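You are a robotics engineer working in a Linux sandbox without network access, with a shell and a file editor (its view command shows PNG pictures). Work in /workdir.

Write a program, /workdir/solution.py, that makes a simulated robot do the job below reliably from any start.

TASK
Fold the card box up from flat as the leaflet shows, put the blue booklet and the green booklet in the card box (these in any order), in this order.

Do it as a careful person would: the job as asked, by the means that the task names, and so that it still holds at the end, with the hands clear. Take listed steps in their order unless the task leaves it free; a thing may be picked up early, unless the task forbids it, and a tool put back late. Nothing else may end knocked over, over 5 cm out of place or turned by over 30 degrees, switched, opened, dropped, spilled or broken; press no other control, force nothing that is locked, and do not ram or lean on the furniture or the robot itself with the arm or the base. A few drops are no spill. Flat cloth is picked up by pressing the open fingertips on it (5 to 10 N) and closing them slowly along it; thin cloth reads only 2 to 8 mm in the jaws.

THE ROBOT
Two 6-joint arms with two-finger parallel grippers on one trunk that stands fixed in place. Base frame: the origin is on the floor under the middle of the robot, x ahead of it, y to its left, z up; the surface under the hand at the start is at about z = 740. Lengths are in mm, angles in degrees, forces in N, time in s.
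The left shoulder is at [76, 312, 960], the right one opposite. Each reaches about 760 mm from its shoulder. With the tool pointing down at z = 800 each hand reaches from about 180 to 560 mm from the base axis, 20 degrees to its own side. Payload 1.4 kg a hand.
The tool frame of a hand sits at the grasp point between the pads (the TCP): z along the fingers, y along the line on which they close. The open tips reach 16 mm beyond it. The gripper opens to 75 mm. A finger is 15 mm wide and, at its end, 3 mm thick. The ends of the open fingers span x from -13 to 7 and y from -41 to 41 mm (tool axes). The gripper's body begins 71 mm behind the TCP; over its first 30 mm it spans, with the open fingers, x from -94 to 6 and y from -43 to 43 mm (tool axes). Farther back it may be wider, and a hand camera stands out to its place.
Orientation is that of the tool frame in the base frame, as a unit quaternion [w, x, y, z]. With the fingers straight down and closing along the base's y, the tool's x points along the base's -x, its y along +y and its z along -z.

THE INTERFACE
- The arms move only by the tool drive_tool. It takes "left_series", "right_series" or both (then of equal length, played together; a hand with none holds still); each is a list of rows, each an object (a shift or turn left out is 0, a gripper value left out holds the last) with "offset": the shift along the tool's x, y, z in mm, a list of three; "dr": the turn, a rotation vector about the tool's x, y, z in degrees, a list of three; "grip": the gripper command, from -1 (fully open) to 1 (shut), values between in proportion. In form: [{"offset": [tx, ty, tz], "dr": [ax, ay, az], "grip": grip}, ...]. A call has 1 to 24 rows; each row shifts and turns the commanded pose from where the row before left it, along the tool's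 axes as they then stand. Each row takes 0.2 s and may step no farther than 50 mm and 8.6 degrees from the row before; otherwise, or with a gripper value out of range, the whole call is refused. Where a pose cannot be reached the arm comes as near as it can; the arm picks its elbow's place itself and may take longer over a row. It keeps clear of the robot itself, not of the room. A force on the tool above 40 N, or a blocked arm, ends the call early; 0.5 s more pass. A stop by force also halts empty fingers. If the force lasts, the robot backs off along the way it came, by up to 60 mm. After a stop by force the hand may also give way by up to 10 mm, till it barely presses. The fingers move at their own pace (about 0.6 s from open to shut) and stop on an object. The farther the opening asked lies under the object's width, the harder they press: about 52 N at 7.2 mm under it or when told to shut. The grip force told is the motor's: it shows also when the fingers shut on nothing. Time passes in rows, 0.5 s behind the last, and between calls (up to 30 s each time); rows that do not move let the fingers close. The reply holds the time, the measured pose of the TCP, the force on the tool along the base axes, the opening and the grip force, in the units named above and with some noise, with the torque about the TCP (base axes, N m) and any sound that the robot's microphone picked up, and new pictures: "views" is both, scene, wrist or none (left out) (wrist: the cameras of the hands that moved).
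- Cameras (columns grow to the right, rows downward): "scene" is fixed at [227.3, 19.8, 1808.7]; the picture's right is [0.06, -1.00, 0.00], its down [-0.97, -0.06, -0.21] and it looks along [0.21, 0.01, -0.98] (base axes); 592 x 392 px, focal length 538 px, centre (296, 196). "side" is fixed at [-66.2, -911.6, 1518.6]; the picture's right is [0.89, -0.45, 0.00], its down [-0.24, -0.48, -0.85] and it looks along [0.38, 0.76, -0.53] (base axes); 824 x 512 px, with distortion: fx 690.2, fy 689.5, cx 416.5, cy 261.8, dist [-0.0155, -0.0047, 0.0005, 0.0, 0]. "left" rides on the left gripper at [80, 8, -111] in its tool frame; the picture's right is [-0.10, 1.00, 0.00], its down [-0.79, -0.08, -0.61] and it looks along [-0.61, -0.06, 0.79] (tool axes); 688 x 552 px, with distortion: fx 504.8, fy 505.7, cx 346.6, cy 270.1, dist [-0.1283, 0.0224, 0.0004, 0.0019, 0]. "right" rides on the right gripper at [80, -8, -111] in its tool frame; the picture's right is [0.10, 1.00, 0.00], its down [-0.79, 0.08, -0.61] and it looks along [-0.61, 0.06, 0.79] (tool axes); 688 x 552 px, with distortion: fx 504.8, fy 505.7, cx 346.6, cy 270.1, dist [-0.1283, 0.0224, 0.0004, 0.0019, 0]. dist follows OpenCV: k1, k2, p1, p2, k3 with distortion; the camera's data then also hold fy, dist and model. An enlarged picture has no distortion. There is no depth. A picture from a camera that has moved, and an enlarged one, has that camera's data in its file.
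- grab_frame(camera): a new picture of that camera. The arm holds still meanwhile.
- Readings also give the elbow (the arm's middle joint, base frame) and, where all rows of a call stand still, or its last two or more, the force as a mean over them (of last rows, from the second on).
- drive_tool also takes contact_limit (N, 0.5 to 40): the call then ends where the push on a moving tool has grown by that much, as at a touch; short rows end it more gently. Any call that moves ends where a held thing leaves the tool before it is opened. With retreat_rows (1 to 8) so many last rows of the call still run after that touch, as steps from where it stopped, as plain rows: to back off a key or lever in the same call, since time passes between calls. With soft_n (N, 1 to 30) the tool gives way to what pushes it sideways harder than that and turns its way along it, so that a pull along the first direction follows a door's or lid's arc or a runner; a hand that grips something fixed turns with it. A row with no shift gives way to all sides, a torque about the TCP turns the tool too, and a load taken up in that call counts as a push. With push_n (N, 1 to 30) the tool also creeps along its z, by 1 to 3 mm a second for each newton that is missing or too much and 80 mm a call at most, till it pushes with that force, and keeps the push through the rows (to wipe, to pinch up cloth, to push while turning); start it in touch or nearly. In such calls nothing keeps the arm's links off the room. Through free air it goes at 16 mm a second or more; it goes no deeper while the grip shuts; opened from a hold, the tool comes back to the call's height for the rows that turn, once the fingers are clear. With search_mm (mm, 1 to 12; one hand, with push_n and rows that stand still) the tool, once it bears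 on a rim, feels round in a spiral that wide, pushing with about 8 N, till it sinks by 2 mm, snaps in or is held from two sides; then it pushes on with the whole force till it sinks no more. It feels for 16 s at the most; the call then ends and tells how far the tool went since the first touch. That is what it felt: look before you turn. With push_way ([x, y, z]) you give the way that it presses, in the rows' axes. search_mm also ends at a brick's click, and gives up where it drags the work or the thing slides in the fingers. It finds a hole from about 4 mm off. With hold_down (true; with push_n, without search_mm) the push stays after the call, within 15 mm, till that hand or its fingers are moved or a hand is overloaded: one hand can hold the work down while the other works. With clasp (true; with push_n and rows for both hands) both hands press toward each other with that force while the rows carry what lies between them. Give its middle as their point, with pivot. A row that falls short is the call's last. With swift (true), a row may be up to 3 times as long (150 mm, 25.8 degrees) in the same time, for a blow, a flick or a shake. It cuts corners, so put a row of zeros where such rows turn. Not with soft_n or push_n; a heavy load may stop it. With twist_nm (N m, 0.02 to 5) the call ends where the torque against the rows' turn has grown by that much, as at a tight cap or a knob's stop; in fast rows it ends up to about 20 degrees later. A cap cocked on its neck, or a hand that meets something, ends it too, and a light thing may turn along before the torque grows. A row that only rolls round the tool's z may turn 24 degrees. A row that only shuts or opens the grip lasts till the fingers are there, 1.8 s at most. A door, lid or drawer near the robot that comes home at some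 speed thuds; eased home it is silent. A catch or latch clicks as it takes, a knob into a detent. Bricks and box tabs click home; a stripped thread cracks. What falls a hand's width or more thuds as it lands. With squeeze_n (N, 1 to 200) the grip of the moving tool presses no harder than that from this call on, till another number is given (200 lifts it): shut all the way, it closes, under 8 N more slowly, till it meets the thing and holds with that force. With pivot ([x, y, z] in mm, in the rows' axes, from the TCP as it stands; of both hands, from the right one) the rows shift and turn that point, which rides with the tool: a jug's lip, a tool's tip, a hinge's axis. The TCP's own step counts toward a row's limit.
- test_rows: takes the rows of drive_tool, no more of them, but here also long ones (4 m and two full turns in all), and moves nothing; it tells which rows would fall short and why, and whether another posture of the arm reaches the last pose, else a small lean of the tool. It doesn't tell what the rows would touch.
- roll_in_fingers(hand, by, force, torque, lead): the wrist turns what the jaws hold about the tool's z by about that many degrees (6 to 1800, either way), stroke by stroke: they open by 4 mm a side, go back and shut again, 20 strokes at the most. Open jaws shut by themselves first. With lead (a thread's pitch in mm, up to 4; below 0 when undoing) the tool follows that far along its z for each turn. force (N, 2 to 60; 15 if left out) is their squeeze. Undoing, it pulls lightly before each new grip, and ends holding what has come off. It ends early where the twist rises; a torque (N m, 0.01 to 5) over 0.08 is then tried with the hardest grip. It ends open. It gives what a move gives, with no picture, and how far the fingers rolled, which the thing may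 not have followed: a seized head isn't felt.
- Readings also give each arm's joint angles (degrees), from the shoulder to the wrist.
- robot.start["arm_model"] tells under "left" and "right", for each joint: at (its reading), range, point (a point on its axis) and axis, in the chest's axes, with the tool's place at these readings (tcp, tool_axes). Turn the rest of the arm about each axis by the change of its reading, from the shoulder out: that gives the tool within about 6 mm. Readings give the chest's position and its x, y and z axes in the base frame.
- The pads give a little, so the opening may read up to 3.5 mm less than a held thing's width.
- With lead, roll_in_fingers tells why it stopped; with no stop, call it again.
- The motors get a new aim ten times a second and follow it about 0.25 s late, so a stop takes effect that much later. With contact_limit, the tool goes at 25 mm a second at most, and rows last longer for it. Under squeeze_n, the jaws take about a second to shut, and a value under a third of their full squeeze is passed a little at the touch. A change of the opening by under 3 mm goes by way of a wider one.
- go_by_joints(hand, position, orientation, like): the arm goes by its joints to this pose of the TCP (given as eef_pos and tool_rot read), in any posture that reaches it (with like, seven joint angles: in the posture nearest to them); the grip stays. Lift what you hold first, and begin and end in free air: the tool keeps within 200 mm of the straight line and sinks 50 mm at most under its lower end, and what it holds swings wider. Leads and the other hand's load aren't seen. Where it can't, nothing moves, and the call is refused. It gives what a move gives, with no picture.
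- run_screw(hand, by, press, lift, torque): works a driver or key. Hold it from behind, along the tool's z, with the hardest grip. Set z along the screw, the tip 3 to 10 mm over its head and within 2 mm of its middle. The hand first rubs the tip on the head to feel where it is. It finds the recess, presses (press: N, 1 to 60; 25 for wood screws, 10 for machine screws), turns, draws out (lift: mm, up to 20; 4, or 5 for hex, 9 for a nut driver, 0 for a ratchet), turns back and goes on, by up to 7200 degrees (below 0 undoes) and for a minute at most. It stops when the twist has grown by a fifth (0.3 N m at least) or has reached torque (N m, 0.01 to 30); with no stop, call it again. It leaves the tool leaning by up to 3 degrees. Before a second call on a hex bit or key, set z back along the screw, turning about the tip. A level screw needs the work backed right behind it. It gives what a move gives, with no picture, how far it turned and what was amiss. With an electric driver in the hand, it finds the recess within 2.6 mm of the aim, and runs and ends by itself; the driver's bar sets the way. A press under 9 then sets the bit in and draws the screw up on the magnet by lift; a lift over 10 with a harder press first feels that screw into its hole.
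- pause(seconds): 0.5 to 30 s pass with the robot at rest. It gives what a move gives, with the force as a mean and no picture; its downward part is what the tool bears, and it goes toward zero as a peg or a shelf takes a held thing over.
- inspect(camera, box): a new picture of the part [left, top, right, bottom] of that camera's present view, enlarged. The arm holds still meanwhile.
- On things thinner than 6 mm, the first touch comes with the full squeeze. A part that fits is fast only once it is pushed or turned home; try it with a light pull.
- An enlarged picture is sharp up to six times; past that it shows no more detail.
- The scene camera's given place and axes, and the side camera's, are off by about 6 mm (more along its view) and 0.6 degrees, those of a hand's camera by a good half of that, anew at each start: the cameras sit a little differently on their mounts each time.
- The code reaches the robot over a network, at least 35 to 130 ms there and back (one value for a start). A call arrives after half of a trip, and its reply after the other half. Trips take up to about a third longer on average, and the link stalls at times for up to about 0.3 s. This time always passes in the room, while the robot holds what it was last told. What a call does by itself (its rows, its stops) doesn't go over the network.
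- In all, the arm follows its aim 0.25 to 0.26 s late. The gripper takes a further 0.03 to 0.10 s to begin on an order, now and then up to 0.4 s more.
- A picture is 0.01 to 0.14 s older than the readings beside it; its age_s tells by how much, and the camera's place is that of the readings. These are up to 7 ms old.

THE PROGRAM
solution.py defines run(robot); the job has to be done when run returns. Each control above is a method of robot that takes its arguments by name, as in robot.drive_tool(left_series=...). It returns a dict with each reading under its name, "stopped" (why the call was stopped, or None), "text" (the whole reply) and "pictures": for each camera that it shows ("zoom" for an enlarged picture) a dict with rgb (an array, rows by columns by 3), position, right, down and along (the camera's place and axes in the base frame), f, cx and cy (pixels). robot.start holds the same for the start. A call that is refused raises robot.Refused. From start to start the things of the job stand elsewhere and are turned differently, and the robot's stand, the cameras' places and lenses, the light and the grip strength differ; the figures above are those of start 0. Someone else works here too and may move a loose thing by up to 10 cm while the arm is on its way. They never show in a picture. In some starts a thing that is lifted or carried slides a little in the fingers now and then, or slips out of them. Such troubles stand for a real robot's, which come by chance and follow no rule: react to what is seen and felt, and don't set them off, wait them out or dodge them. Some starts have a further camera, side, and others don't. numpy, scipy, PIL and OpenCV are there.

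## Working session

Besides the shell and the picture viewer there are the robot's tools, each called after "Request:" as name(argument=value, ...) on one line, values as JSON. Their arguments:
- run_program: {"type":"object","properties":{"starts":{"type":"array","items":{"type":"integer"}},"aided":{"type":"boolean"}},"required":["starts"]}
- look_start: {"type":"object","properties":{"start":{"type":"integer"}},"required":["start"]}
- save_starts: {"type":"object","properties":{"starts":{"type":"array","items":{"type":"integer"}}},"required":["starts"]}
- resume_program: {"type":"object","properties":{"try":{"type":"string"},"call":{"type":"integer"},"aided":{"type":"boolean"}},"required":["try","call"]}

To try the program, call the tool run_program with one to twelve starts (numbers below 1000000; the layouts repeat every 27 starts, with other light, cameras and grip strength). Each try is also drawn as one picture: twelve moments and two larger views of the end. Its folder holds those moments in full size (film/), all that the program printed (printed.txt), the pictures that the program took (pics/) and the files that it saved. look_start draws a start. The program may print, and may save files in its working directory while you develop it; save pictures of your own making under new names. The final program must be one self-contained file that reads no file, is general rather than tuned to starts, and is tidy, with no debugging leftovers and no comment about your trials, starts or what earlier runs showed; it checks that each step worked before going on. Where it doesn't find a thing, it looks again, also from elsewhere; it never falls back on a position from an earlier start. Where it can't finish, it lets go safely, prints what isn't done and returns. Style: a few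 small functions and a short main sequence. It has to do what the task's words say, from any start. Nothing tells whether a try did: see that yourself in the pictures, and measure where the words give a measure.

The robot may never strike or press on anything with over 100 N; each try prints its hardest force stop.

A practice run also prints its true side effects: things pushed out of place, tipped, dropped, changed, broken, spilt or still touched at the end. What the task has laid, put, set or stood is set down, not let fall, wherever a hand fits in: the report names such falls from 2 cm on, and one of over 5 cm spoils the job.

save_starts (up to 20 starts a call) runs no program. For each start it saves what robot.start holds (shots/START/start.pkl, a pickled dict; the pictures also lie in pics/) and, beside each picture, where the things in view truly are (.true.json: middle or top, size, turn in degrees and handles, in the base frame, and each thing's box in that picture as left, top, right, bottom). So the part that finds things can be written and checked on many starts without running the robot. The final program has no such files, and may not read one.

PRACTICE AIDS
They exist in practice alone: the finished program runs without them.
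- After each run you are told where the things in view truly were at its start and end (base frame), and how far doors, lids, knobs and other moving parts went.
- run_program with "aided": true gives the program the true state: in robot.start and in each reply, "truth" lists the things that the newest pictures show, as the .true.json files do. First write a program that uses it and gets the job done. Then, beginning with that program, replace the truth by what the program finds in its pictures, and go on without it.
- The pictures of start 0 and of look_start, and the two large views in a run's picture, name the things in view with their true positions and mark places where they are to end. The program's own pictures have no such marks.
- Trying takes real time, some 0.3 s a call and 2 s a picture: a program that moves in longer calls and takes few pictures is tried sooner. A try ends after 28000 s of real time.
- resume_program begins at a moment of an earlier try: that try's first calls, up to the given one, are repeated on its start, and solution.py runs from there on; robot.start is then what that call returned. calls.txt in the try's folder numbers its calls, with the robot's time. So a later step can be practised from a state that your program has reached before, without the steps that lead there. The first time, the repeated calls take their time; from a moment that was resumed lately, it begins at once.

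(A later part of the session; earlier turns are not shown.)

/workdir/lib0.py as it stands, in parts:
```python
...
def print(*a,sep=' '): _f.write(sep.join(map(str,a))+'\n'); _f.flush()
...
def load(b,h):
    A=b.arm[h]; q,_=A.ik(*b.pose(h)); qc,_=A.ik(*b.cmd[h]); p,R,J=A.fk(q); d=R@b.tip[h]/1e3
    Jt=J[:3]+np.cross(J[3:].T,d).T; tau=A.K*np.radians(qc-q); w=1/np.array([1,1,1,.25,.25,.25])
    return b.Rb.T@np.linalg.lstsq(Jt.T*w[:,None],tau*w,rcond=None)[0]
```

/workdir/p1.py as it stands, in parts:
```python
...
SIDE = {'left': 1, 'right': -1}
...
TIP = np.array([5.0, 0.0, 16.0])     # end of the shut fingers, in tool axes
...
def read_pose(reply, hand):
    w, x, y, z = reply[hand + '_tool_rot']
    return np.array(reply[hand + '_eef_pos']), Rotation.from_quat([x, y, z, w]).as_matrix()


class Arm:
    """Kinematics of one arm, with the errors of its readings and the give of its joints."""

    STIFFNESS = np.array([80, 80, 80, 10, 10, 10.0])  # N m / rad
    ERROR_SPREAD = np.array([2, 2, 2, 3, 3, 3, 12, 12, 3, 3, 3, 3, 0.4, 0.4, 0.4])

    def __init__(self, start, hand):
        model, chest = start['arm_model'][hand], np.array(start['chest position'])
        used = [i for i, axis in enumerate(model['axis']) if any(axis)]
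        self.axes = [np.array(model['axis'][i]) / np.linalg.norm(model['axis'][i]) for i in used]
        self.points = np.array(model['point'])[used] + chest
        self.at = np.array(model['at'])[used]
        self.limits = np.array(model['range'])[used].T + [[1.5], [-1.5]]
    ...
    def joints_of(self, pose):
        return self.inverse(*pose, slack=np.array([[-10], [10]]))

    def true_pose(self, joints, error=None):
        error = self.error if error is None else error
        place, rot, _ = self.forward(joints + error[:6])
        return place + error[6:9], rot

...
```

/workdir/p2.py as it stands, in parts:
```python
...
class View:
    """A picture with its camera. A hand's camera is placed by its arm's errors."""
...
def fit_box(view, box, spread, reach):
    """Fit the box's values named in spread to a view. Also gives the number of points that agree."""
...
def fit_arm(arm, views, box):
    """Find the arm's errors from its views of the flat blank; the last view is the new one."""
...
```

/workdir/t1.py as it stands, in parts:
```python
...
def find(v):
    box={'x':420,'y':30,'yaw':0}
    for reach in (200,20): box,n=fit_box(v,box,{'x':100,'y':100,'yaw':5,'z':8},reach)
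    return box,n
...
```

```bash
cd /workdir; cat lib0.py; cat st.py
```

```text
import numpy as np, pickle, re
from scipy.spatial.transform import Rotation as Rot
np.set_printoptions(linewidth=200,formatter={'float':lambda x:'%g'%(round(x,1)+0)})
_f=open('log.txt','w')
def print(*a,sep=' '): _f.write(sep.join(map(str,a))+'\n'); _f.flush()
DOWN=np.diag([-1.,1,-1])
def rv(v): return Rot.from_rotvec(np.radians(v)).as_matrix()
def vec(R): return np.degrees(Rot.from_matrix(R).as_rotvec())
def ori(yaw=0,lx=0,ly=0): return rv([ly,-lx,0])@rv([0,0,yaw])@DOWN
def oriw(yaw=0,lx=0,ly=0): return rv([0,-lx,0])@rv([ly,0,0])@rv([0,0,yaw])@DOWN
def orie(yaw=0,lx=0,ly=0): return rv([ly,0,0])@rv([0,-lx,0])@rv([0,0,yaw])@DOWN
def gr(mm): return 1-mm/37.5
class Short(Exception): pass
def run(robot):
    try: main(robot)
    except Short: pass
    finally: pickle.dump(HIST,open('hist.pkl','wb'))
HIST={}; STATE=None
class Bot:
    def __init__(s,robot):
        s.robot=robot; s.r=robot.start; s.n=0; s.truth={}; s.note(robot.start)
        s.cmd={h:s.pose(h) for h in ('left','right')}; s.tip={h:np.array([0,0,16.]) for h in s.cmd}; s.c=np.array(s.truth['card box']['centre'][:2]+[752.])
        if STATE: s.n,s.cmd,s.c,s.Rb,s.nom,s.tip=pickle.loads(STATE)
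    def note(s,r):
        if 'left_eef_pos' in r: s.r=r
        for t in r.get('truth',[]): s.truth[t['name']]=t
        for l in r['text'].split('\n'):
            if not re.match(r'taken|stops so far|time_s|(left|right)_|chest|stopped|\w+ joints allow|.*times; it has|truth',l) and l.strip():
                print('   NOTE',l[:200]); m=re.search(r'short by ([\d.]+) mm and ([\d.]+)',l)
                if m: raise Short
    def pose(s,h):
        w,x,y,z=s.r[h+'_tool_rot']; return np.array(s.r[h+'_eef_pos']),Rot.from_quat([x,y,z,w]).as_matrix()
    def rows(s,h,way,step=40,turn=8,grip=None):
        p,R=s.cmd[h]; out=[]
        for q,Q,*g in way:
            if g and g[0] is not None: grip=g[0]
            q=np.array(q,float); Q=R if Q is None else Q
            d=vec(R.T@Q); n=int(max(1,np.ceil(np.linalg.norm(q-p)/step),np.ceil(np.linalg.norm(d)/turn)))
            dp=(q-p)/n
            for i in range(n):
                row={'offset':(R.T@dp).tolist(),'dr':(d/n).tolist()}
                if grip is not None: row['grip']=grip
                p=p+dp; R=R@rv(d/n); out.append((row,(p,R)))
        return out
    def go(s,step=40,turn=8,grip=None,tag='',quiet=False,**kw):
        ways={h:kw.pop(h) for h in ('left','right') if h in kw}
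        S={h:s.rows(h,w if isinstance(w,list) else [w],step,turn,grip) for h,w in ways.items()}
        n=max(map(len,S.values())); c0=dict(s.cmd)
        for h in S: S[h]+=[({'offset':[0,0,0]},S[h][-1][1])]*(n-len(S[h]))
        for i in range(0,n,24):
            r=s.robot.drive_tool(**{h+'_series':[x[0] for x in S[h][i:i+24]] for h in S},**kw); s.note(r); s.n+=1
            for h in S: s.cmd[h]=S[h][i:i+24][-1][1]
            if r['stopped']:
                print('   STOP',r['stopped'][11:60]) if 'as was asked' not in r['stopped'] else 0
                k=int(re.search(r'row (\d+)',r['stopped']).group(1))-1+i
                for h in S:
                    a,A=S[h][k-1][1] if k else c0[h]; e=S[h][k][1][0]-a
                    t=np.clip((s.pose(h)[0]-a)@e/(e@e+1e-9),-5,1)
                    s.cmd[h]=s.pose(h) if 'left the tool' in r['stopped'] else (a+t*e,A) if 'on the row' in r['stopped'] else s.pose(h)
                break
            if 0: pass
        HIST[s.n]=pickle.dumps((s.n,s.cmd,s.c,s.Rb,s.nom,s.tip))
        if r['stopped'] and 'as was asked' not in r['stopped'] and 'left the tool' not in r['stopped']: s.show(h,'ABORT'); raise Short
        if not quiet:
            for h in S: s.show(h,tag)
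        return r
    def show(s,h,tag=''):
        p,R=s.pose(h); q,Q=s.cmd[h]
        print(s.n,tag,h[0],s.where(h).round(),'e',(p-q).round(),'F',np.array(s.r[h+'_contact_force']).round(),'op',round(s.r[h+'_opening']),[v for k,v in s.r.items() if 'sound' in k or 'heard' in k] or '',s.angles())
    def angles(s):
        o=[]
        for n,t in s.truth.items():
            if 'now' in t and abs(t['now'])>1.5 and s.only in n+' ': o.append(''.join(w[0] for w in n.split()[2:])+'=%d'%t['now'])
        b=s.truth.get('card box')
        return ' '.join(o)+' box %d %d %d y%d t%d'%(*(np.array(b['centre'])-s.c),b['yaw']+90,b['tilt'])
    def grab(s,c):
        r=s.robot.grab_frame(camera=c); s.note(r); s.n+=1; return r['pictures'][c]
    def zoom(s,c,P,rad):
        cam=s.robot.start['pictures'][c] if c in s.robot.start['pictures'] and c in ('side','scene') else s.grab(c)
        q=np.array([cam['right'],cam['down'],cam['along']])@(np.array(P)-cam['position'])
        u,v=cam['f']*q[:2]/q[2]+[cam['cx'],cam['cy']]; w=cam['f']*rad/q[2]; H,W=cam['rgb'].shape[:2]
        r=s.robot.inspect(camera=c,box=[int(max(0,u-w)),int(max(0,v-w*.66)),int(min(W,u+w)),int(min(H,v+w*.66))]); s.note(r); s.n+=1
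        return r['pictures']['zoom']
    def hold(s,h,n=8):
        R=s.cmd[h][1]
        r=s.robot.drive_tool(**{h+'_series':[{'offset':[0,0,0]}]*3},push_n=n,push_way=(R.T@[0,0,-1]).tolist(),hold_down=True); s.note(r); s.n+=1
        s.show(h,'hold')
    def touch(s,h,d=(0,0,-40),lim=5):
        return s.go(**{h:(s.cmd[h][0]+d,None)},contact_limit=lim,step=4,tag='touch')
    def at(s,h,q,R=None):
        R=s.cmd[h][1] if R is None else R
        return s.c+s.Rb@q-R@s.tip[h],R
    def to(s,h,*qs,R=None,**kw):
        return s.go(**{h:[s.at(h,np.array(q,float),R) for q in qs]},**kw)
    def where(s,h):
        p,R=s.pose(h); return s.Rb.T@(p+R@s.tip[h]-s.c)
    def push(s,h,d,n,way=(0,0,-1),step=8,tag='push',**kw):
        R=s.cmd[h][1]; way=np.array(way,float); way/=np.linalg.norm(way)
        r=s.go(**{h:[s.cmd[h]]*2+[(s.cmd[h][0]+d,None)]},push_n=n,push_way=(R.T@way).tolist(),step=step,tag=tag,**kw)
        if 'chest axes' in r['text'] and r['text'].split('chest axes')[1].count('\n'): print('   ',r['text'].split('chest axes')[1].split('\n',1)[1][:200])
        return r
    def recentre(s):
        s.c=np.array(s.truth['card box']['centre'][:2]+[752.]); s.Rb=rv([0,0,s.truth['card box']['yaw']+90])
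    Rb=np.eye(3); only=''
    def atf(s,h,q,F=(0,0,0),R=None,M=(0,0,0)):
        if not hasattr(s,'arm'): s.arm={k:Arm(ARM[k]) for k in s.cmd}
        R=s.nom[h] if R is None else R; s.nom[h]=R
        p,R=s.at(h,np.array(q,float),s.Rb@R); F=s.Rb@np.array(F,float)
        return s.arm[h].loaded(p,R,F,np.cross(R@s.tip[h]/1e3,F)+s.Rb@M)
    nom={}
    def tof(s,h,q,F=(0,0,0),R=None,M=(0,0,0),**kw):
        return s.go(**{h:s.atf(h,q,F,R,M)},**kw)
ARM={'left': {'at': [-36.76, 4.89, 0.0, 91.1, 83.58, 90.56, -36.42], 'range': [[-148.0, 173.0], [-88.0, 118.0], [0.0, 0.0], [2.0, 175.0], [-88.0, 88.0], [2.0, 178.0], [-118.0, 118.0]], 'point': [[60.0, 300.0, -40.9], [76.0, 311.9, 0.0], [76.0, 311.9, 0.0], [94.1, 325.4, 263.0], [294.3, 475.0, 297.1], [326.4, 499.0, 223.4], [294.8, 475.8, 187.8]], 'axis': [[0.0, 0.0, -1.0], [-0.5984, 0.8012, 0.0], [0.0, 0.0, 0.0], [-0.5984, 0.8012, 0.0], [-0.5984, 0.8012, 0.0], [0.8012, 0.5984, 0.0075], [-0.0001, -0.0123, 0.9999]], 'slides': [False, False, False, False, False, False, False], 'tcp': [250.8, 477.1, 56.8], 'tool_axes': [[-1.0, -0.0059, -0.0002], [-0.0059, 0.9999, 0.0123], [0.0001, 0.0123, -0.9999]]}, 'right': {'at': [31.43, 16.24, 0.0, 89.53, 74.4, 90.2, 31.22], 'range': [[-148.0, 173.0], [-88.0, 118.0], [0.0, 0.0], [2.0, 175.0], [-88.0, 88.0], [2.0, 178.0], [-118.0, 118.0]], 'point': [[60.0, -300.0, -40.9], [77.1, -289.6, 0.0], [77.1, -289.6, 0.0], [140.1, -251.0, 253.5], [355.2, -119.6, 244.6], [388.7, -99.1, 170.5], [355.0, -119.9, 135.3]], 'axis': [[0.0, 0.0, 1.0], [-0.5214, 0.8533, 0.0], [0.0, 0.0, 0.0], [-0.5214, 0.8533, 0.0], [-0.5214, 0.8533, 0.0], [-0.8533, -0.5214, 0.0029], [-0.0006, -0.0045, -1.0]], 'slides': [False, False, False, False, False, False, False], 'tcp': [310.9, -120.6, 4.4], 'tool_axes': [[-1.0, -0.0037, 0.0007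], [-0.0037, 1.0, -0.0045], [-0.0006, -0.0045, -1.0]]}}
class Arm:
    K=np.array([80,80,80,10,10,10.])
    def __init__(s,m):
        J=[0,1,3,4,5,6]; s.a=np.array(m['axis'])[J]; s.a/=np.linalg.norm(s.a,axis=1)[:,None]
        s.p=np.array(m['point'])[J]+[0,0,960]; s.at=np.array(m['at'])[J]; s.rg=np.array(m['range'])[J]
        s.tcp=np.array(m['tcp'])+[0,0,960]; s.R=Rot.from_matrix(np.array(m['tool_axes']).T).as_matrix(); s.q=np.array([30,50,90,40,90,0.])
    def fk(s,q):
        R=np.eye(3); t=np.zeros(3); A=[];P=[]
        for a,p,d in zip(s.a,s.p,q-s.at):
            A.append(R@a); P.append(R@p+t); r=rv(a*d); t=R@(p-r@p)+t; R=R@r
        p=R@s.tcp+t; A=np.array(A)
        return p,R@s.R,np.c_[np.cross(A,p-P)/1e3,A].T
    def ik(s,p,R):
        q=np.array([30,50,90,40,90,0.]); W=np.array([1,1,1,.2,.2,.2])
        for i in range(40):
            a,A,J=s.fk(q); e=np.r_[(p-a)/1e3,np.radians(vec(R@A.T))]*W; J=J*W[:,None]
            if np.linalg.norm(e)<1e-4: break
            d=np.degrees(np.linalg.solve(J.T@J+1e-4*np.eye(6),J.T@e)); q=np.clip(q+d/max(1,abs(d).max()/20),*s.rg.T)
        return q,1e3*np.linalg.norm(e)
    def loaded(s,p,R,F,M):
        q,e=s.ik(p,R); a,A,J=s.fk(q); b,B,_=s.fk(q+np.degrees(J.T@np.r_[F,M]/s.K))
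        return p+b-a,B@A.T@R

def W(b,h,q,R,tip,F=(0,0,0),op=None,M=(0,0,0)):
    b.tip[h]=np.array(tip,float)
    return (*b.atf(h,q,F,R,M),None if op is None else gr(op))
def cs(a): a=np.radians(a); return np.cos(a),np.sin(a)
def load(b,h):
    A=b.arm[h]; q,_=A.ik(*b.pose(h)); qc,_=A.ik(*b.cmd[h]); p,R,J=A.fk(q); d=R@b.tip[h]/1e3
    Jt=J[:3]+np.cross(J[3:].T,d).T; tau=A.K*np.radians(qc-q); w=1/np.array([1,1,1,.25,.25,.25])
    return b.Rb.T@np.linalg.lstsq(Jt.T*w[:,None],tau*w,rcond=None)[0]
SG={'left':1,'right':-1}
def side(h,lx,ly): return oriw(-90*SG[h],lx,-ly*SG[h])
def fing(h,s,op): return [5,s*SG[h]*op/2,16]   # pad of the finger on box side s (x sign)
T=[5,0,16]
def ang(b,n): return b.truth['card box '+n]['now']
def wait(b,t): b.note(b.robot.pause(seconds=t)); b.n+=1
def hold(b,h,x,y,P=15,fx=0,fy=0,ly=36):
    R=side(h,0,ly); b.go(**{h:[W(b,h,[x,y,75],R,T,op=0),W(b,h,[x,y,16],R,T)]},quiet=True)
    b.go(**{h:[W(b,h,[x,y,3],R,T),W(b,h,[x,y,3],R,T,F=[fx,fy,-P])]},step=8,tag='hold'); b.held=(x,y,R)
def unhold(b,h):
    x,y,R=b.held; b.go(**{h:[W(b,h,[x,y,10],R,T),W(b,h,[x,y,75],R,T),W(b,h,[x,y+SG[h]*90,110],R,T)]},step=25,quiet=True)
def wipe(b,h,s,Y,rest,al=8,op=40,r=33):
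    R=side(h,-s*al,22); P=fing(h,s,op); ca,sa=cs(al); k=np.array([-s,1,1.]); D=48-r
    def pad(p,N):
        c,n=cs(p); return W(b,h,np.array([-63.5-48*c+D*sa,Y,1.4+48*n-D*ca])*k,R,P,F=N*np.array([1,0,.4*c])*k)
    def tip(p,r,N):
        c,n=cs(p); return W(b,h,np.array([-61.5-r*c,Y,1.4+r*n])*k+sh,R,P,F=N*np.array([n,0,c])*k)
    o_='left' if h=='right' else 'right'; a0=b.where(o_)
    c,n=cs(rest); x=s*(61.5+48*c+12)
    b.go(**{h:[W(b,h,[x,Y,75],R,P,op=op),W(b,h,[x,Y,max(7,48*n-14)],R,P)]},step=25,quiet=True)
    b.go(**{h:[pad(p,1.5+2.5*i/4) for i,p in enumerate(np.linspace(rest,85,5))]},step=12,quiet=True)
    N=4; aim=None; rc=r; o=[]
    for i in range(22):
        sh=b.where(o_)-a0; sh[1:]=0; q=(b.where(h)-sh)*k+[61.5,0,-1.4]; rm=np.hypot(q[0],q[2]); p=np.degrees(np.arctan2(q[2],-q[0]))%360
        if aim: N=max(2,N+.22*np.radians(aim-p)*r); rc=np.clip(rc+.5*(r-rm),r-7,r+7)
        o.append('%d/%d r%d N%.0f'%(p,ang(b,'front wall' if s<0 else 'back wall'),rm,N))
        if p>150 or (N>9 and p>122) or N>13: break
        aim=p+11; b.go(**{h:tip(aim,rc,N)},step=15,quiet=True)
    print(*o,sep=' | ')
    for N in (14,20,26):
        q=(b.where(h)-sh)*k+[61.5,0,-1.4]; rm=np.hypot(q[0],q[2]); p=np.degrees(np.arctan2(q[2],-q[0]))%360
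        c,n=cs(p+3); b.go(**{h:W(b,h,np.array([-61.5-34*c,Y,1.4+34*n])*k+sh,R,P,F=np.array([4.,0,-N])*k)},step=6,tag='N%d p%d r%d'%(N,p,rm))
        if p>165: break
    wait(b,4); b.show(h,'held')
    b.go(**{h:[tip(150,r,5),tip(120,r,2),tip(90,r,0),W(b,h,[s*78,Y,35],R,P),W(b,h,[s*78,Y,75],R,P),W(b,h,[s*78,Y+SG[h]*90,110],R,P)]},step=15,tag='rest')
def raise_front(b):
    b.recentre(); L=lambda *a,**k: W(b,'left',*a,**k); Rr=lambda *a,**k: W(b,'right',*a,**k)
    Y=-32; ly=33
    b.go(right=([300,-250,880],oriw(90,4,3)),quiet=True)
    hold(b,'left',94,5,fx=-3,ly=33)
    def ff(t,N,T): c,s=cs(t); return np.array([N*c+T*s,0,-N*s+T*c])
    P=[5,37.5,16]; R0=oriw(90,5,ly)
    def pad(t,a,D,N):
        c,s=cs(t); ca,sa=cs(a)
        return Rr([61.5-171*c+D*sa,Y,171*s+z0-D*ca],oriw(90,a,ly),P,F=ff(t,N,min(2,.5+t/14)))
    for k in range(4):
        b.go(right=[Rr([-128,Y,40],R0,P,op=75),Rr([-125,Y,12],R0,P)],quiet=True); b.go(right=Rr([-122,Y,0],R0,P,F=[0,0,-3]),step=4,quiet=True)
        z0=b.where('right')[2]
        b.go(right=Rr([-110,Y,z0],R0,P,F=[5.5,0,-3]),step=5,quiet=True)
        b.go(right=[pad(t,5,0,N) for t,N in ((8,6),(21,7),(36,7))],step=50,tag='flick')
        b.go(right=[Rr([-125,Y,90],R0,P),Rr([-135,Y,20],oriw(90,12,ly),P)],step=30,quiet=True)
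        t0=ang(b,'back wall')
        if t0>2: break
    else: raise Short
    D=min(20,171*cs(t0)[1]-3)
    b.go(right=[Rr([-122,Y,171*cs(t0)[1]+z0-D],None,P),pad(t0,12,D,3.5)],step=8,quiet=True)
    b.go(right=[pad(t0+(25-t0)*k/3,12+13*k/3,D,3.5) for k in (1,2,3)],step=25,quiet=True)
    b.go(right=[pad(31,29,D/2+14,2),pad(35,32,30,1),pad(38,35,32,0)],step=15,quiet=True)
    def wall(t,g,F=(0,0,0),op=None,dx=0,up=0,M=0):
        c,s=cs(t); cg,sg=cs(g)
        return Rr([61.5+dx-123*c-22*cg,Y,z0+1.4+123*s+22*sg+up],oriw(90,90-g,ly),[5,0,16],F=F,op=op,M=(0,M,0))
    b.go(right=[wall(50,55,op=g) for g in (60,40,20,0,0,0,0)],tag='shut')
    if ang(b,'back wall')<35: raise Short
    b.go(right=[wall(58,66,F=ff(58,0,2)),wall(68,76,F=ff(68,0,2))],step=12,tag='68'); wait(b,3)
    b.go(right=[wall(58,64),wall(46,56)],step=15,quiet=True)
    b.go(left=[L([95,5,12],None,T),L([110,40,60],None,T),L([70,120,130],None,T)],step=25,quiet=True)
    dx=np.clip(378-b.c[0],-80,0)
    b.go(right=[wall(30,60,dx=dx/2),wall(15,65,dx=dx),wall(0,75,dx=dx,F=[0,0,-2]),wall(0,98,dx=dx,F=[0,0,-3])],step=15,tag='down'); wait(b,2)
def wallat(b,h,s,Y,g,r=20,up=0,F=(0,0,0),op=None,ly=36,dx=0):
    c,n=cs(g); return W(b,h,[s*(61.5+r*c)+dx,Y,1.4+r*n+up],side(h,s*(g-90),ly),T,F=F,op=op)
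def ear(b,h,sx,t=1,op=56,N=0,r=38,z=24):
    sy=SG[h]; R=side(h,0,32); P=fing(h,-sx,op); P[0]=-2
    def at(p,z=z,off=9,N=0):
        c,s=cs(p); return W(b,h,[sx*(65-r*s+off*c),sy*(90+r*c+off*s),z],R,P,op=op,F=[-sx*N*c,-sy*N*s,0])
    mid=lambda o,z=22,x=60: W(b,h,[sx*x,sy*62,z],R,[-2,0,16],op=o)
    p0=-45 if sx>0 else -15; b.go(**{h:[at(p0,75),at(p0)]},step=25,quiet=True)
    if N:
        b.go(**{h:[at(p,N=N*np.clip((p+30)/30,0,1)) for p in range(p0+15,16,15)]},step=12,tag='e15')
        b.go(**{h:[at(p,N=N) for p in (30,45)]},step=12,tag='e45'); p0=45
    b.go(**{h:[at(p,N=N*(135-p)/90) for p in range(p0+15,121,15)]+[mid(op)]},step=12,tag='ear')
    b.go(**{h:[mid(o) for o in (40,25,15,15,15)]},tag='pinch'); wait(b,t)
    b.go(**{h:[mid(o,x=64-o/2) for o in (20,35,45)]+[mid(45,30,x=39),mid(45,80,x=50)]},step=15,tag='rest')
def grip(b,h,Y,g,g2=88,P=8,s=-1):
    b.go(**{h:[wallat(b,h,s,Y,g,r=80,op=40),wallat(b,h,s,Y,g)]},step=20,quiet=True)
    b.go(**{h:[wallat(b,h,s,Y,g,op=o) for o in (25,12,0,0,0)]},tag='grip')
def release(b,h,Y,g,s=-1):
    b.go(**{h:[wallat(b,h,s,Y,g)]+[wallat(b,h,s,Y,g,op=o) for o in (15,30,30)]+[wallat(b,h,s,Y,g,r=80),W(b,h,[s*50,Y+SG[h]*110,120],None,T)]},step=20,tag='released')
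def flap(b,h,A,YA,s=-1,g=80):
    sy=SG[h]; X=s*25
    def at(u,z,l,op=0,fu=0,fz=0):   # inner finger's tip
        return W(b,h,[X,sy*u,z],oriw(0,0,-l*sy),[0,-sy*op/2,16],F=[0,-sy*fu,fz],op=op)
    def out(u,z,l,op,fu=0,fz=0):   # outer finger's tip
        return W(b,h,[X,sy*u,z],oriw(0,0,-l*sy),[0,sy*op/2,16],F=[0,-sy*fu,fz],op=op)
    def go(*w,step=15,**k): b.go(**{h:list(w)},step=step,**k)
    zoom=lambda: b.zoom('side',b.c+[0,sy*80,30],120)
    go(at(170,110,10),at(214,70,45),at(214,14,45),step=30,quiet=True)
    b.go(**{A:wallat(b,A,s,YA,g,up=35)},step=15,tag='lift')
    go(at(210,10,45),at(180,10,45))
    b.go(**{A:[wallat(b,A,s,YA,g),wallat(b,A,s,YA,g,F=[0,0,-8])],h:[at(177,15,45),at(174,26,45,fu=.5,fz=1)]},step=15,quiet=True)
    go(at(165,43,45,fu=1,fz=1),at(152,59,45,fu=1,fz=1),at(135,72,45,fu=1.5,fz=.5)); go(at(135,72,45,25,fu=1.5),*[at(135,72,45,50,fu=1.5)]*3,quiet=True)
    go(at(115,81,45,50,fu=2),at(96,83,45,50,fu=2.5)); b.recentre(); YA=b.where(A)[1]
    b.go(**{A:wallat(b,A,s,YA,90,F=[0,0,-8])},step=15,tag='upright')
    go(at(78,82,45,50,fu=2.5,fz=-1)); go(at(65,71,43,50,fu=2,fz=-3))
    go(out(96,33,45,42,3,-4),out(96,33,45,34,3,-6),quiet=True); go(*[out(96,33,45,27,3,-9)]*2); go(*[out(96,30,45,24,3,-12)]*2); wait(b,2)
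    go(out(96,30,40,30,2,-8),out(96,30,30,40,2,-5),out(96,28,20,42,2,-4),out(96,26,10,38,1,-4))
    lock(b,h)
def lock(b,h,X=-25):
    sy=SG[h]
    def mid(u,z,l,op=None,fz=0): return W(b,h,[X,sy*u,z],oriw(0,0,-l*sy),[0,0,0],F=[0,0,fz],op=op)
    def tab(t):
        a=np.cumsum([ang(b,h+n) for n in (' outer wall',' wall top',' inner wall')]); c,s=cs(a); L=np.array([48,6.9,49.2])
        print(b.n,t,'op %.1f f %.0f'%(b.r[h+'_opening'],b.r[h+'_finger_force']),np.diff(a,prepend=0),'tab %.1f %.1f'%(93.2+L@c,1.4+L@s),b.where(h).round(),'lean %.1f'%np.degrees(np.arcsin((b.Rb.T@b.pose(h)[1][:,2])[1])))
    def go(*w,step=15,**k):
        r=b.go(**{h:list(w)},step=step,quiet=True,**k)
        if r['stopped']: b.go(**{h:w[-1]},step=step,quiet=True)
        tab('move'); return 'click' in r['text']
    def jaw(op,n=5,**k): r=b.go(**{h:[(*b.cmd[h],gr(op))]*n},quiet=True,**k); tab('jaw %d %s'%(op,k)); return 'click' in r['text']
    go(mid(81,36,0,31,-3),mid(83,26,-2,26,-5)); go(mid(87,26,-2,None,-3))
    ok=jaw(0,8,squeeze_n=32)
    for l in (-8,-14,-20):
        if ok: break
        ok=go(mid(90,b.where(h)[2],l,None,-10))
    jaw(22,squeeze_n=200); go(mid(88,35,0),mid(88,100,0))
def press(b,h,X=-10,l=55):
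    sy=SG[h]; R=oriw(0,0,-l*sy); P=[0,sy*8,0]
    at=lambda z,f=0,u=86: W(b,h,[X,sy*u,z],R,P,F=[0,0,-f],op=0)
    b.go(**{h:[at(100),at(62)]},step=25,tag='over')
    for f in (4,10,16,22):
        r=b.go(**{h:[at(52,f)]*2},step=10,tag='press %d'%f)
        if 'click' in r['text']: break
    b.go(**{h:[at(56),at(100)]},step=20,tag='pressed')
def book(b,h,name,y):
    t=b.truth[name]; b.recentre(); c=b.Rb.T@(np.array(t['centre'])-b.c); by=b.truth['card box']['yaw']+90
    a=(t['yaw']-by+(90 if t['size'][0]<t['size'][1] else 0)+90)%180-90; R=ori(a); print(name,c,a)
    at=lambda q,R,op=None: W(b,h,q,R,[0,0,16],op=op)
    b.go(**{h:[at([c[0],c[1],110],R,75),at([c[0],c[1],50],R)]},quiet=True); b.go(**{h:at([c[0],c[1],8],R)},step=15,tag='down')
    b.go(**{h:[(*b.cmd[h],1)]*6},squeeze_n=25,tag='grip')
    b.go(**{h:[at([c[0],c[1],100],R),at([0,y,100],ori(0))]},step=25,tag='over'); b.go(**{h:at([0,y,11],ori(0))},step=12,tag='in')
    b.go(**{h:[(*b.cmd[h],gr(63))]*3},tag='open'); b.go(**{h:[at([0,y,100],ori(0)),at([0,SG[h]*260,110],ori(0))]},step=20,tag='out'); print(b.Rb.T@(np.array(b.truth[name]['centre'])-b.c))
```

```bash
cd /workdir; for e in 32 33 35 36 37 38 39; do echo "--- e$e"; cat e$e.py; done; cat t1.py; cat ana2.py; cat last.sh; cat res.py
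```

```text
--- e32
def main(robot):
    b=Bot(robot); raise_front(b); b.recentre(); Y=b.where('right')[1]
    b.go(right=wallat(b,'right',-1,Y,65,r=22,ly=33,F=[2,0,-12]),step=15,tag='anchor')
    wipe(b,'left',1,50,ang(b,'back wall')); b.recentre(); Y=b.where('right')[1]
    b.go(right=wallat(b,'right',-1,Y,90,r=22,ly=33,F=[0,0,-8]),step=15,tag='anchor')
    ear(b,'left',1); ear(b,'left',-1); b.go(left=W(b,'left',[0,140,120],None,T),quiet=True); b.recentre(); Y=b.where('right')[1]
    release(b,'right',Y,65); b.recentre()
    grip(b,'left',32,ang(b,'front wall')+5); b.go(left=[wallat(b,'left',-1,32,90),wallat(b,'left',-1,32,90,F=[0,0,-8])],step=15,tag='anchor'); b.recentre()
    ear(b,'right',-1); ear(b,'right',1); b.recentre()
    flap(b,'right','left',b.where('left')[1])
    if ang(b,'right outer wall')<80: return
    b.go(right=W(b,'right',[-30,-170,120],side('right',0,30),T),quiet=True); b.recentre()
    release(b,'left',b.where('left')[1],88); b.recentre(); grip(b,'right',-32,ang(b,'front wall')); b.recentre()
    flap(b,'left','right',b.where('right')[1]); b.recentre()
    release(b,'right',b.where('right')[1],90); b.zoom('side',b.c+[0,0,20],170)
--- e33
def main(robot):
    b=Bot(robot); b.recentre()
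    ear(b,'left',1,N=3.5,r=40,z=20); ear(b,'left',-1); b.go(left=W(b,'left',[0,140,120],None,T),quiet=True); b.recentre(); Y=b.where('right')[1]
    release(b,'right',Y,65); b.recentre()
    grip(b,'left',32,ang(b,'front wall')+5); b.go(left=[wallat(b,'left',-1,32,90),wallat(b,'left',-1,32,90,F=[0,0,-8])],step=15,tag='anchor'); b.recentre()
    ear(b,'right',-1); ear(b,'right',1,N=3.5,r=40,z=20); b.recentre()
    if ang(b,'right back ear')<70: return
    flap(b,'right','left',b.where('left')[1])
--- e35
def main(robot):
    b=Bot(robot); b.recentre(); ear(b,'left',-1); b.recentre()
    flap(b,'left','right',b.where('right')[1])
    if ang(b,'left outer wall')<80: return
    b.go(left=W(b,'left',[-30,170,120],side('left',0,30),T),quiet=True); b.recentre()
    release(b,'right',b.where('right')[1],88); b.recentre(); grip(b,'left',32,ang(b,'front wall')); b.go(left=[wallat(b,'left',-1,32,88,F=[0,0,-8])],step=15,tag='anchor'); b.recentre()
    ear(b,'right',1,N=3.5,r=40,z=20); ear(b,'right',-1); b.recentre()
    flap(b,'right','left',b.where('left')[1],g=88); b.recentre()
    b.go(right=W(b,'right',[-30,-170,120],side('right',0,30),T),quiet=True)
    release(b,'left',b.where('left')[1],90); b.zoom('side',b.c+[0,0,20],170)
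--- e36
def main(robot):
    b=Bot(robot); lock(b,'left')
    if ang(b,'left outer wall')<80: return
    b.go(left=W(b,'left',[-30,170,120],side('left',0,30),T),quiet=True); b.recentre()
    release(b,'right',b.where('right')[1],88); b.recentre(); grip(b,'left',32,ang(b,'front wall')); b.go(left=[wallat(b,'left',-1,32,88,F=[0,0,-8])],step=15,tag='anchor'); b.recentre()
    ear(b,'right',1,N=3.5,r=40,z=20); ear(b,'right',-1); b.recentre()
    flap(b,'right','left',b.where('left')[1],g=88); b.recentre()
    b.go(right=W(b,'right',[-30,-170,120],side('right',0,30),T),quiet=True)
    release(b,'left',b.where('left')[1],90); b.zoom('side',b.c+[0,0,20],170)
--- e37
def main(robot):
    b=Bot(robot); h='left'; sy=1; X=-25; b.only='zzz'
    def out(u,z,l,op,fu=0,fz=0): return W(b,h,[X,sy*u,z],oriw(0,0,-l*sy),[0,sy*op/2,16],F=[0,-sy*fu,fz])
    def tab(t):
        a=np.cumsum([ang(b,h+n) for n in (' outer wall',' wall top',' inner wall')]); c,s=cs(a); L=np.array([48,6.9,49.2])
        print(t,'op %.1f f %.0f'%(b.r[h+'_opening'],b.r[h+'_finger_force']),np.diff(a,prepend=0),'tab %.1f %.1f'%(93.2+L@c,1.4+L@s),b.where(h).round(),'lean %.1f'%np.degrees(np.arcsin((b.Rb.T@b.pose(h)[1][:,2])[1])))
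    def go(*w,step=15,**k): b.go(**{h:list(w)},step=step,quiet=True,**k); tab('move')
    def jaw(op,**k): b.go(**{h:[(*b.cmd[h],gr(op))]*5},quiet=True,**k); tab('jaw %d %s'%(op,k))
    jaw(30); go(out(96,20,0,30,0,-3),out(96,6,0,30,0,-5)); jaw(25); go(out(95,7,0,14,0,-1))
    for n in (4,8,12,18,26,18,10,5,2): jaw(0,squeeze_n=n); wait(b,1)
    jaw(0,squeeze_n=30)
    for l in (-5,-10,0): go(out(95,7,l,9,0,-2))
    jaw(0,squeeze_n=3); jaw(20,squeeze_n=200)
--- e38
def main(robot):
    b=Bot(robot); b.only='right'; b.recentre(); press(b,'right'); b.only='zz'
    b.go(right=W(b,'right',[0,-260,110],ori(0),T),quiet=True); b.recentre()
    b.go(left=[(*b.cmd['left'],gr(30))]*3,quiet=True); b.go(left=wallat(b,'left',-1,32,88),step=15,quiet=True); b.cmd['left']=b.pose('left')
    b.go(left=[wallat(b,'left',-1,32,88,r=90),W(b,'left',[0,260,110],ori(0),T)],step=20,quiet=True); b.grab('scene')
    book(b,'left','blue booklet',34); book(b,'right','green booklet',-34); b.zoom('side',b.c+[0,0,20],170)
--- e39
def main(robot):
    b=Bot(robot); b.recentre(); D=[]; b.only='zz'
    def shot(h,tag):
        p=b.grab(h); D.append((h,tag,p,{k:v for k,v in b.r.items() if k.startswith(h)},b.cmd[h]))
    def mv(h,*w,**k):
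        try: b.go(**{h:list(w)},quiet=True,**k); return True
        except Short: b.r=robot.pause(seconds=.5); b.cmd[h]=b.pose(h); return False
    for h in SG: mv(h,W(b,h,[380-b.c[0],SG[h]*330-b.c[1],140],ori(0),T,op=75))
    for h in SG:
        s=SG[h]; E=lambda l,lx=0: oriw(0,lx,-l*s); x0=min(0,400-b.c[0])
        P=[((x0,150,110),E(0)),((x0-25,90,60),E(0)),((x0-25,90,60),E(20)),((x0-25,100,60),E(45)),((x0-25,190,50),E(45)),((x0-25,130,100),E(30,20)),((x0,120,110),oriw(-45*s,10,-10*s)),
           ((x0,110,110),side(h,0,5)),((x0,110,70),side(h,0,32)),((x0+60,110,70),side(h,0,32)),((x0-40,60,90),side(h,25,33)),((x0-40,40,70),side(h,-15,33)),((x0,110,70),side(h,0,32))]
        for i,(q,R) in enumerate(P):
            if mv(h,W(b,h,np.array(q)*[1,s,1],R,T)): shot(h,i)
        for j,R in enumerate((side(h,0,33),E(0),E(45))):
            q=np.array([x0*.5,s*40,0.]); mv(h,W(b,h,q+[0,0,70],R,T,op=0),W(b,h,q+[0,0,22],R,T))
            for f in (5,15):
                mv(h,*[W(b,h,q+[0,0,3],R,T,F=[0,0,-f])]*2,step=8); shot(h,'touch%d_%d'%(j,f)); b.show(h,'touch')
            mv(h,W(b,h,q+[0,0,70],R,T))
        mv(h,W(b,h,[380-b.c[0],s*330-b.c[1],140],ori(0),T,op=75))
    pickle.dump((D,b.truth,{k:v for k,v in robot.start.items()}),open('cal.pkl','wb'))
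exec(open('/workdir/p1.py').read()); exec(open('/workdir/p2.py').read())
import pickle,json,time
np.set_printoptions(linewidth=200,formatter={'float':lambda x:'%.1f'%x})
def find(v):
    box={'x':420,'y':30,'yaw':0}
    for reach in (200,20): box,n=fit_box(v,box,{'x':100,'y':100,'yaw':5,'z':8},reach)
    return box,n
if __name__=='__main__':
  t0=time.time()
  for i in range(40):
    s=pickle.load(open(f'shots/{i}/start.pkl','rb')); t=json.load(open(f'shots/{i}/pics/000_scene.true.json'))['things'][0]
    b,n=find(View(s['pictures']['scene'])); print(i,np.array([b['x']-t['centre'][0],b['y']-t['centre'][1],b['yaw']-t['yaw']-90,b.get('z',0)]),n,end=' | ' if i%3<2 else '\n')
  print(time.time()-t0)
import sys,os; sys.path.insert(0,'/workdir'); os.chdir('/tmp')
exec(open('/workdir/lib0.py').read()); import builtins; print=builtins.print
from fit0 import fit
from scipy.optimize import least_squares
np.set_printoptions(linewidth=200,formatter={'float':lambda x:'%5.1f'%x})
if not os.path.exists('/workdir/view/m.pkl'):
    M={}
    for n in ('0','13','20'):
        D,tr,st=pickle.load(open('/workdir/runs/059_start%s/cal.pkl'%n,'rb')); t=[t for t in st['truth'] if t['name']=='card box'][0]
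        for h,tag,p,r,cmd in D:
            tcp=np.array(r[h+'_eef_pos']); w,x,y,z=r[h+'_tool_rot']; Rm=Rot.from_quat([x,y,z,w]).as_matrix()
            x,k,e=fit(p,t['centre'],t['yaw']+90,tcp)
            M.setdefault((n,h),[]).append((tag,np.array(r[h+'_joint angles'])[[0,1,3,4,5,6]],tcp,Rm,x,k,st['arm_model'][h],t['centre'],cmd))
    pickle.dump(M,open('/workdir/view/m.pkl','wb'))
M=pickle.load(open('/workdir/view/m.pkl','rb'))
def pred(A,m,x):
    tag,q,tcp,Rm,_,_,_,c,_=m
    p0,R0,J=A.fk(q); p1,R1,_=A.fk(q+x[:6]); dR=R1@R0.T; p=tcp+p1-p0; R=dR@Rm
    tip=p+R@[5,0,16]
    pc=p+R@x[6:9]; dR=R@rv(x[9:12])@Rm.T
    B=rv([0,0,x[14]]); pc=B@(pc-c)+c+[x[12],x[13],0]
    return np.r_[pc-tcp,vec(B@dR)],tip[2]-754.8
if __name__=='__main__':
  for key,ms in M.items():
    A=Arm(ms[0][6]); use=[m for m in ms if isinstance(m[0],int) and m[5]>100]
    def f(x): return np.r_[np.concatenate([(pred(A,m,x)[0]-m[4])/[1,1,1,.25,.25,.25] for m in use]),x/[3,3,3,3,3,3,3,3,3,.4,.4,.4,4,4,.6]]
    x=least_squares(f,np.zeros(15)).x; E=np.array([pred(A,m,x)[0]-m[4] for m in use])
    print(key,'dq',x[:6],'cam',x[6:12],'box',x[12:]); print('   rms',E.std(0),'max',abs(E).max(0),'touch z',np.array([pred(A,m,x)[1] for m in ms if not isinstance(m[0],int)]))
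#!/bin/bash
# usage: last.sh [cols scale]  -> prints log, makes sheet of pics
d=$(ls -d runs/* | tail -1); echo $d; cut -c1-220 $d/log.txt; tail -5 $d/printed.txt
f=$(ls $d/pics/*.png | grep -v /000_ | grep "${3:-zoom}" | sort); [ -n "$f" ] && python3 sheet.py view/a.png ${1:-4} ${2:-0.6} $f
import sys,glob,pickle
H=pickle.load(open(glob.glob('runs/%s_*/hist.pkl'%sys.argv[1])[0],'rb')); print('STATE=%r'%H[int(sys.argv[2])])
```

View /workdir/start0/pics/000_scene.png

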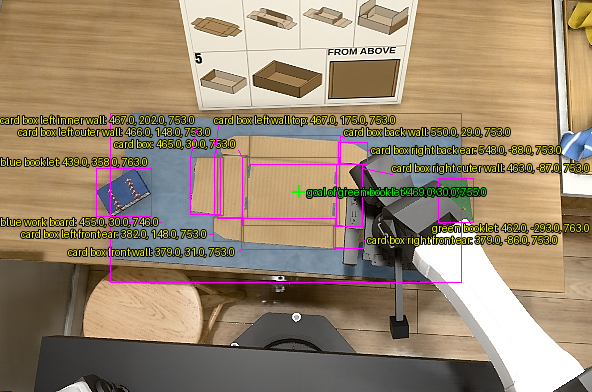

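```bash
cd /workdir; cat > t2.py <<'E'
exec(open('/workdir/t1.py').read().split("if __name__")[0])
import sys
for n in ('0','13','20'):
    D,tr,st=pickle.load(open('runs/059_start%s/cal.pkl'%n,'rb')); t=[t for t in st['truth'] if t['name']=='card box'][0]
    box,k=find(View(st['pictures']['scene'])); box.pop('z')
    for h in SIDE:
        arm=Arm(st,h); V={tag:(p,read_pose(r,h)) for hh,tag,p,r,c in D if hh==h}; views=[]; t0=time.time()
        for tag in eval(sys.argv[1]):
            if tag not in V: continue
            views.append(View(V[tag][0],arm,V[tag][1])); ns=fit_arm(arm,views,box)
        print(n,h,ns,arm.error,'%.1fs'%(time.time()-t0))
        o=[]
        for tag in V:
            if isinstance(tag,int):
                b,k=fit_box(View(V[tag][0],arm,V[tag][1]),box,{'x':10,'y':10,'yaw':3,'z':10},10); o.append([b['x']-box['x'],b['y']-box['y'],b['yaw']-box['yaw'],b.get('z',0),k])
        o=np.array(o); print('   rms',np.sqrt((o**2).mean(0)),'max',abs(o).max(0),'min n',o[:,4].min())
        z=[]
        for tag in V:
            if not isinstance(tag,int):
                p,R=arm.true_pose(arm.joints_of(V[tag][1])); z.append((p+R@TIP)[2]-754.8)
        print('   touch',np.array(z))
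E
python3 t2.py "(7,8,10,0,3)"
```

```text
0 left [178, 151, 134, 132, 177] [-0.2 -1.7 2.2 -5.3 0.5 -0.9 -10.0 12.7 -1.1 -1.8 -1.3 -3.2 0.3 0.2 0.1] 9.6s
   rms [0.7 1.1 0.2 1.1 161.6] max [1.2 3.5 0.3 2.5 212.0] min n 99.0
   touch [1.0 -0.3 1.4 0.7 1.1 -1.0]
0 right [165, 150, 123, 104, 181] [-0.4 -1.4 2.8 -4.7 -0.1 0.9 0.9 13.9 1.0 3.2 5.9 -0.8 -0.3 -0.1 -0.2] 10.3s
   rms [1.0 1.0 0.2 1.1 160.5] max [2.2 1.8 0.5 2.3 215.0] min n 112.0
   touch [-0.4 -2.1 -0.9 -1.7 -0.5 -2.9]
13 left [143, 156, 166, 96, 119] [-1.3 -0.8 0.7 -1.8 -1.5 1.6 -33.9 -9.4 -0.6 3.4 -1.7 -7.3 0.3 -0.0 0.0] 10.2s
   rms [0.6 1.6 0.1 0.8 146.2] max [1.5 4.2 0.3 1.6 215.0] min n 91.0
   touch [0.8 -0.2 0.9 0.3 0.9 -1.2]
13 right [151, 115, 124, 77, 127] [0.3 -1.1 2.5 0.3 1.5 3.8 -11.9 -6.9 -1.8 -0.7 2.4 -0.3 0.3 0.1 -0.0] 10.6s
   rms [1.3 1.3 0.2 1.4 135.7] max [2.4 3.4 0.5 2.9 176.0] min n 76.0
   touch [-0.6 -2.7 0.0 -1.8 0.1 -2.8]
20 left [152, 153, 149, 91, 103] [0.5 -0.4 0.5 1.8 0.8 -1.5 22.2 2.3 -5.9 0.5 -1.8 -3.2 0.3 0.2 0.1] 10.4s
   rms [1.0 0.7 0.2 0.9 137.2] max [2.3 1.9 0.4 2.5 197.0] min n 83.0
   touch [-2.8 -4.7 -2.0 -3.9 -2.9 -5.6]
20 right [148, 159, 142, 94, 124] [-0.5 -0.7 1.2 -3.0 -0.2 -1.3 7.4 0.9 0.6 3.8 3.3 -3.2 -0.1 0.1 -0.2] 9.8s
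   rms [0.5 0.8 0.1 0.6 139.1] max [0.9 2.3 0.2 1.3 176.0] min n 86.0
   touch [0.1 -1.2 0.1 -1.0 0.4 -1.4]
```

```bash
cd /workdir; sed -i 's/12, 12, 3, 3, 3, 3, 0.4/12, 12, 0.3, 3, 3, 3, 0.4/' p1.py; python3 t2.py "(7,8,10,0,3)"; python3 - <<'E'
import pickle,numpy as np
D,tr,st=pickle.load(open('runs/059_start13/cal.pkl','rb'))
print(st.keys()); print(st['pictures']['left'].keys()); print(st['text'][:1500])
E
```

```text
0 left [180, 150, 133, 128, 177] [-0.2 -1.5 2.2 -5.4 0.5 -0.9 -9.9 12.6 -0.0 -1.7 -1.3 -3.4 0.3 0.1 0.1] 9.3s
   rms [0.7 1.1 0.2 1.0 160.8] max [1.2 3.4 0.3 2.4 208.0] min n 99.0
   touch [0.9 -0.4 1.1 0.4 0.9 -1.2]
0 right [155, 149, 121, 104, 181] [-0.4 -1.5 2.8 -4.6 -0.1 0.8 0.8 14.1 0.0 3.1 5.7 -0.8 -0.3 -0.0 -0.2] 9.9s
   rms [1.0 0.9 0.2 1.1 161.1] max [2.1 1.7 0.5 2.1 217.0] min n 112.0
   touch [-0.3 -2.0 -0.6 -1.4 -0.4 -2.8]
13 left [142, 156, 171, 98, 115] [-1.3 -0.7 0.7 -1.9 -1.5 1.6 -33.8 -9.6 -0.0 3.5 -1.7 -7.4 0.3 -0.0 0.1] 9.7s
   rms [0.6 1.6 0.1 0.8 146.3] max [1.5 4.2 0.3 1.5 216.0] min n 92.0
   touch [0.8 -0.2 0.7 0.2 0.8 -1.3]
13 right [151, 114, 126, 79, 126] [0.2 -0.8 2.4 0.2 1.5 3.8 -12.0 -6.9 -0.0 -0.5 2.3 -0.3 0.3 0.1 -0.0] 11.2s
   rms [1.3 1.4 0.2 1.4 135.9] max [2.4 3.3 0.5 3.1 172.0] min n 78.0
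   touch [-0.7 -2.9 -0.5 -2.3 -0.1 -3.0]
20 left [149, 143, 151, 81, 102] [0.2 0.4 0.6 1.2 0.9 -1.8 21.6 0.4 -0.1 1.7 -1.9 -2.7 0.3 -0.1 0.1] 10.6s
   rms [0.9 0.8 0.2 1.0 138.6] max [2.0 1.9 0.4 2.2 198.0] min n 85.0
   touch [-3.1 -5.0 -3.2 -5.1 -3.4 -6.1]
20 right [148, 159, 142, 94, 125] [-0.5 -0.8 1.2 -2.9 -0.2 -1.3 7.4 0.9 0.0 3.8 3.3 -3.2 -0.1 0.1 -0.2] 10.1s
   rms [0.5 0.9 0.1 0.6 139.6] max [1.0 2.3 0.2 1.4 178.0] min n 86.0
   touch [0.1 -1.2 0.2 -0.9 0.4 -1.4]
dict_keys(['stopped', 'text', 'time_s', 'left_eef_pos', 'left_tool_rot', 'left_contact_force', 'left_moment', 'left_opening', 'left_finger_force', 'left_joint angles', 'left_elbow', 'right_eef_pos', 'right_tool_rot', 'right_contact_force', 'right_moment', 'right_opening', 'right_finger_force', 'right_joint angles', 'right_elbow', 'chest position', 'chest axes', 'truth', 'pictures', 'arm_model'])
dict_keys(['position', 'right', 'down', 'along', 'f', 'cx', 'cy', 'fy', 'dist', 'model', 'age_s', 'rgb'])
time_s: 0.0
left_eef_pos: [331.4, 211.8, 963.9]
left_tool_rot: [-0.004, 0.0, 1.0, -0.003]
left_contact_force: [0.3, 0.5, 0.0]
left_moment: [0.02, -0.04, -0.01]
left_opening: 75.2
left_finger_force: 0.1
left_joint angles: [15.4, 12.5, 0.0, 94.4, 73.5, 89.6, 15.4]
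left_elbow: [133.9, 275.4, 1221.2]
right_eef_pos: [268.3, -44.9, 964.5]
right_tool_rot: [-0.002, -0.001, 1.0, 0.003]
right_contact_force: [0.0, -0.6, 0.0]
right_moment: [-0.02, 0.03, 0.01]
right_opening: 75.1
right_finger_force: 0.2
right_joint angles: [45.2, 19.1, 0.0, 85.7, 75.1, 89.7, 45.1]
right_elbow: [132.0, -225.3, 1209.6]
chest position: [-0.1, -0.0, 960.0]
chest axes: [[1.0, -0.0002, 0.0], [0.0002, 1.0, 0.0], [0.0, 0.0, 1.0]]
```

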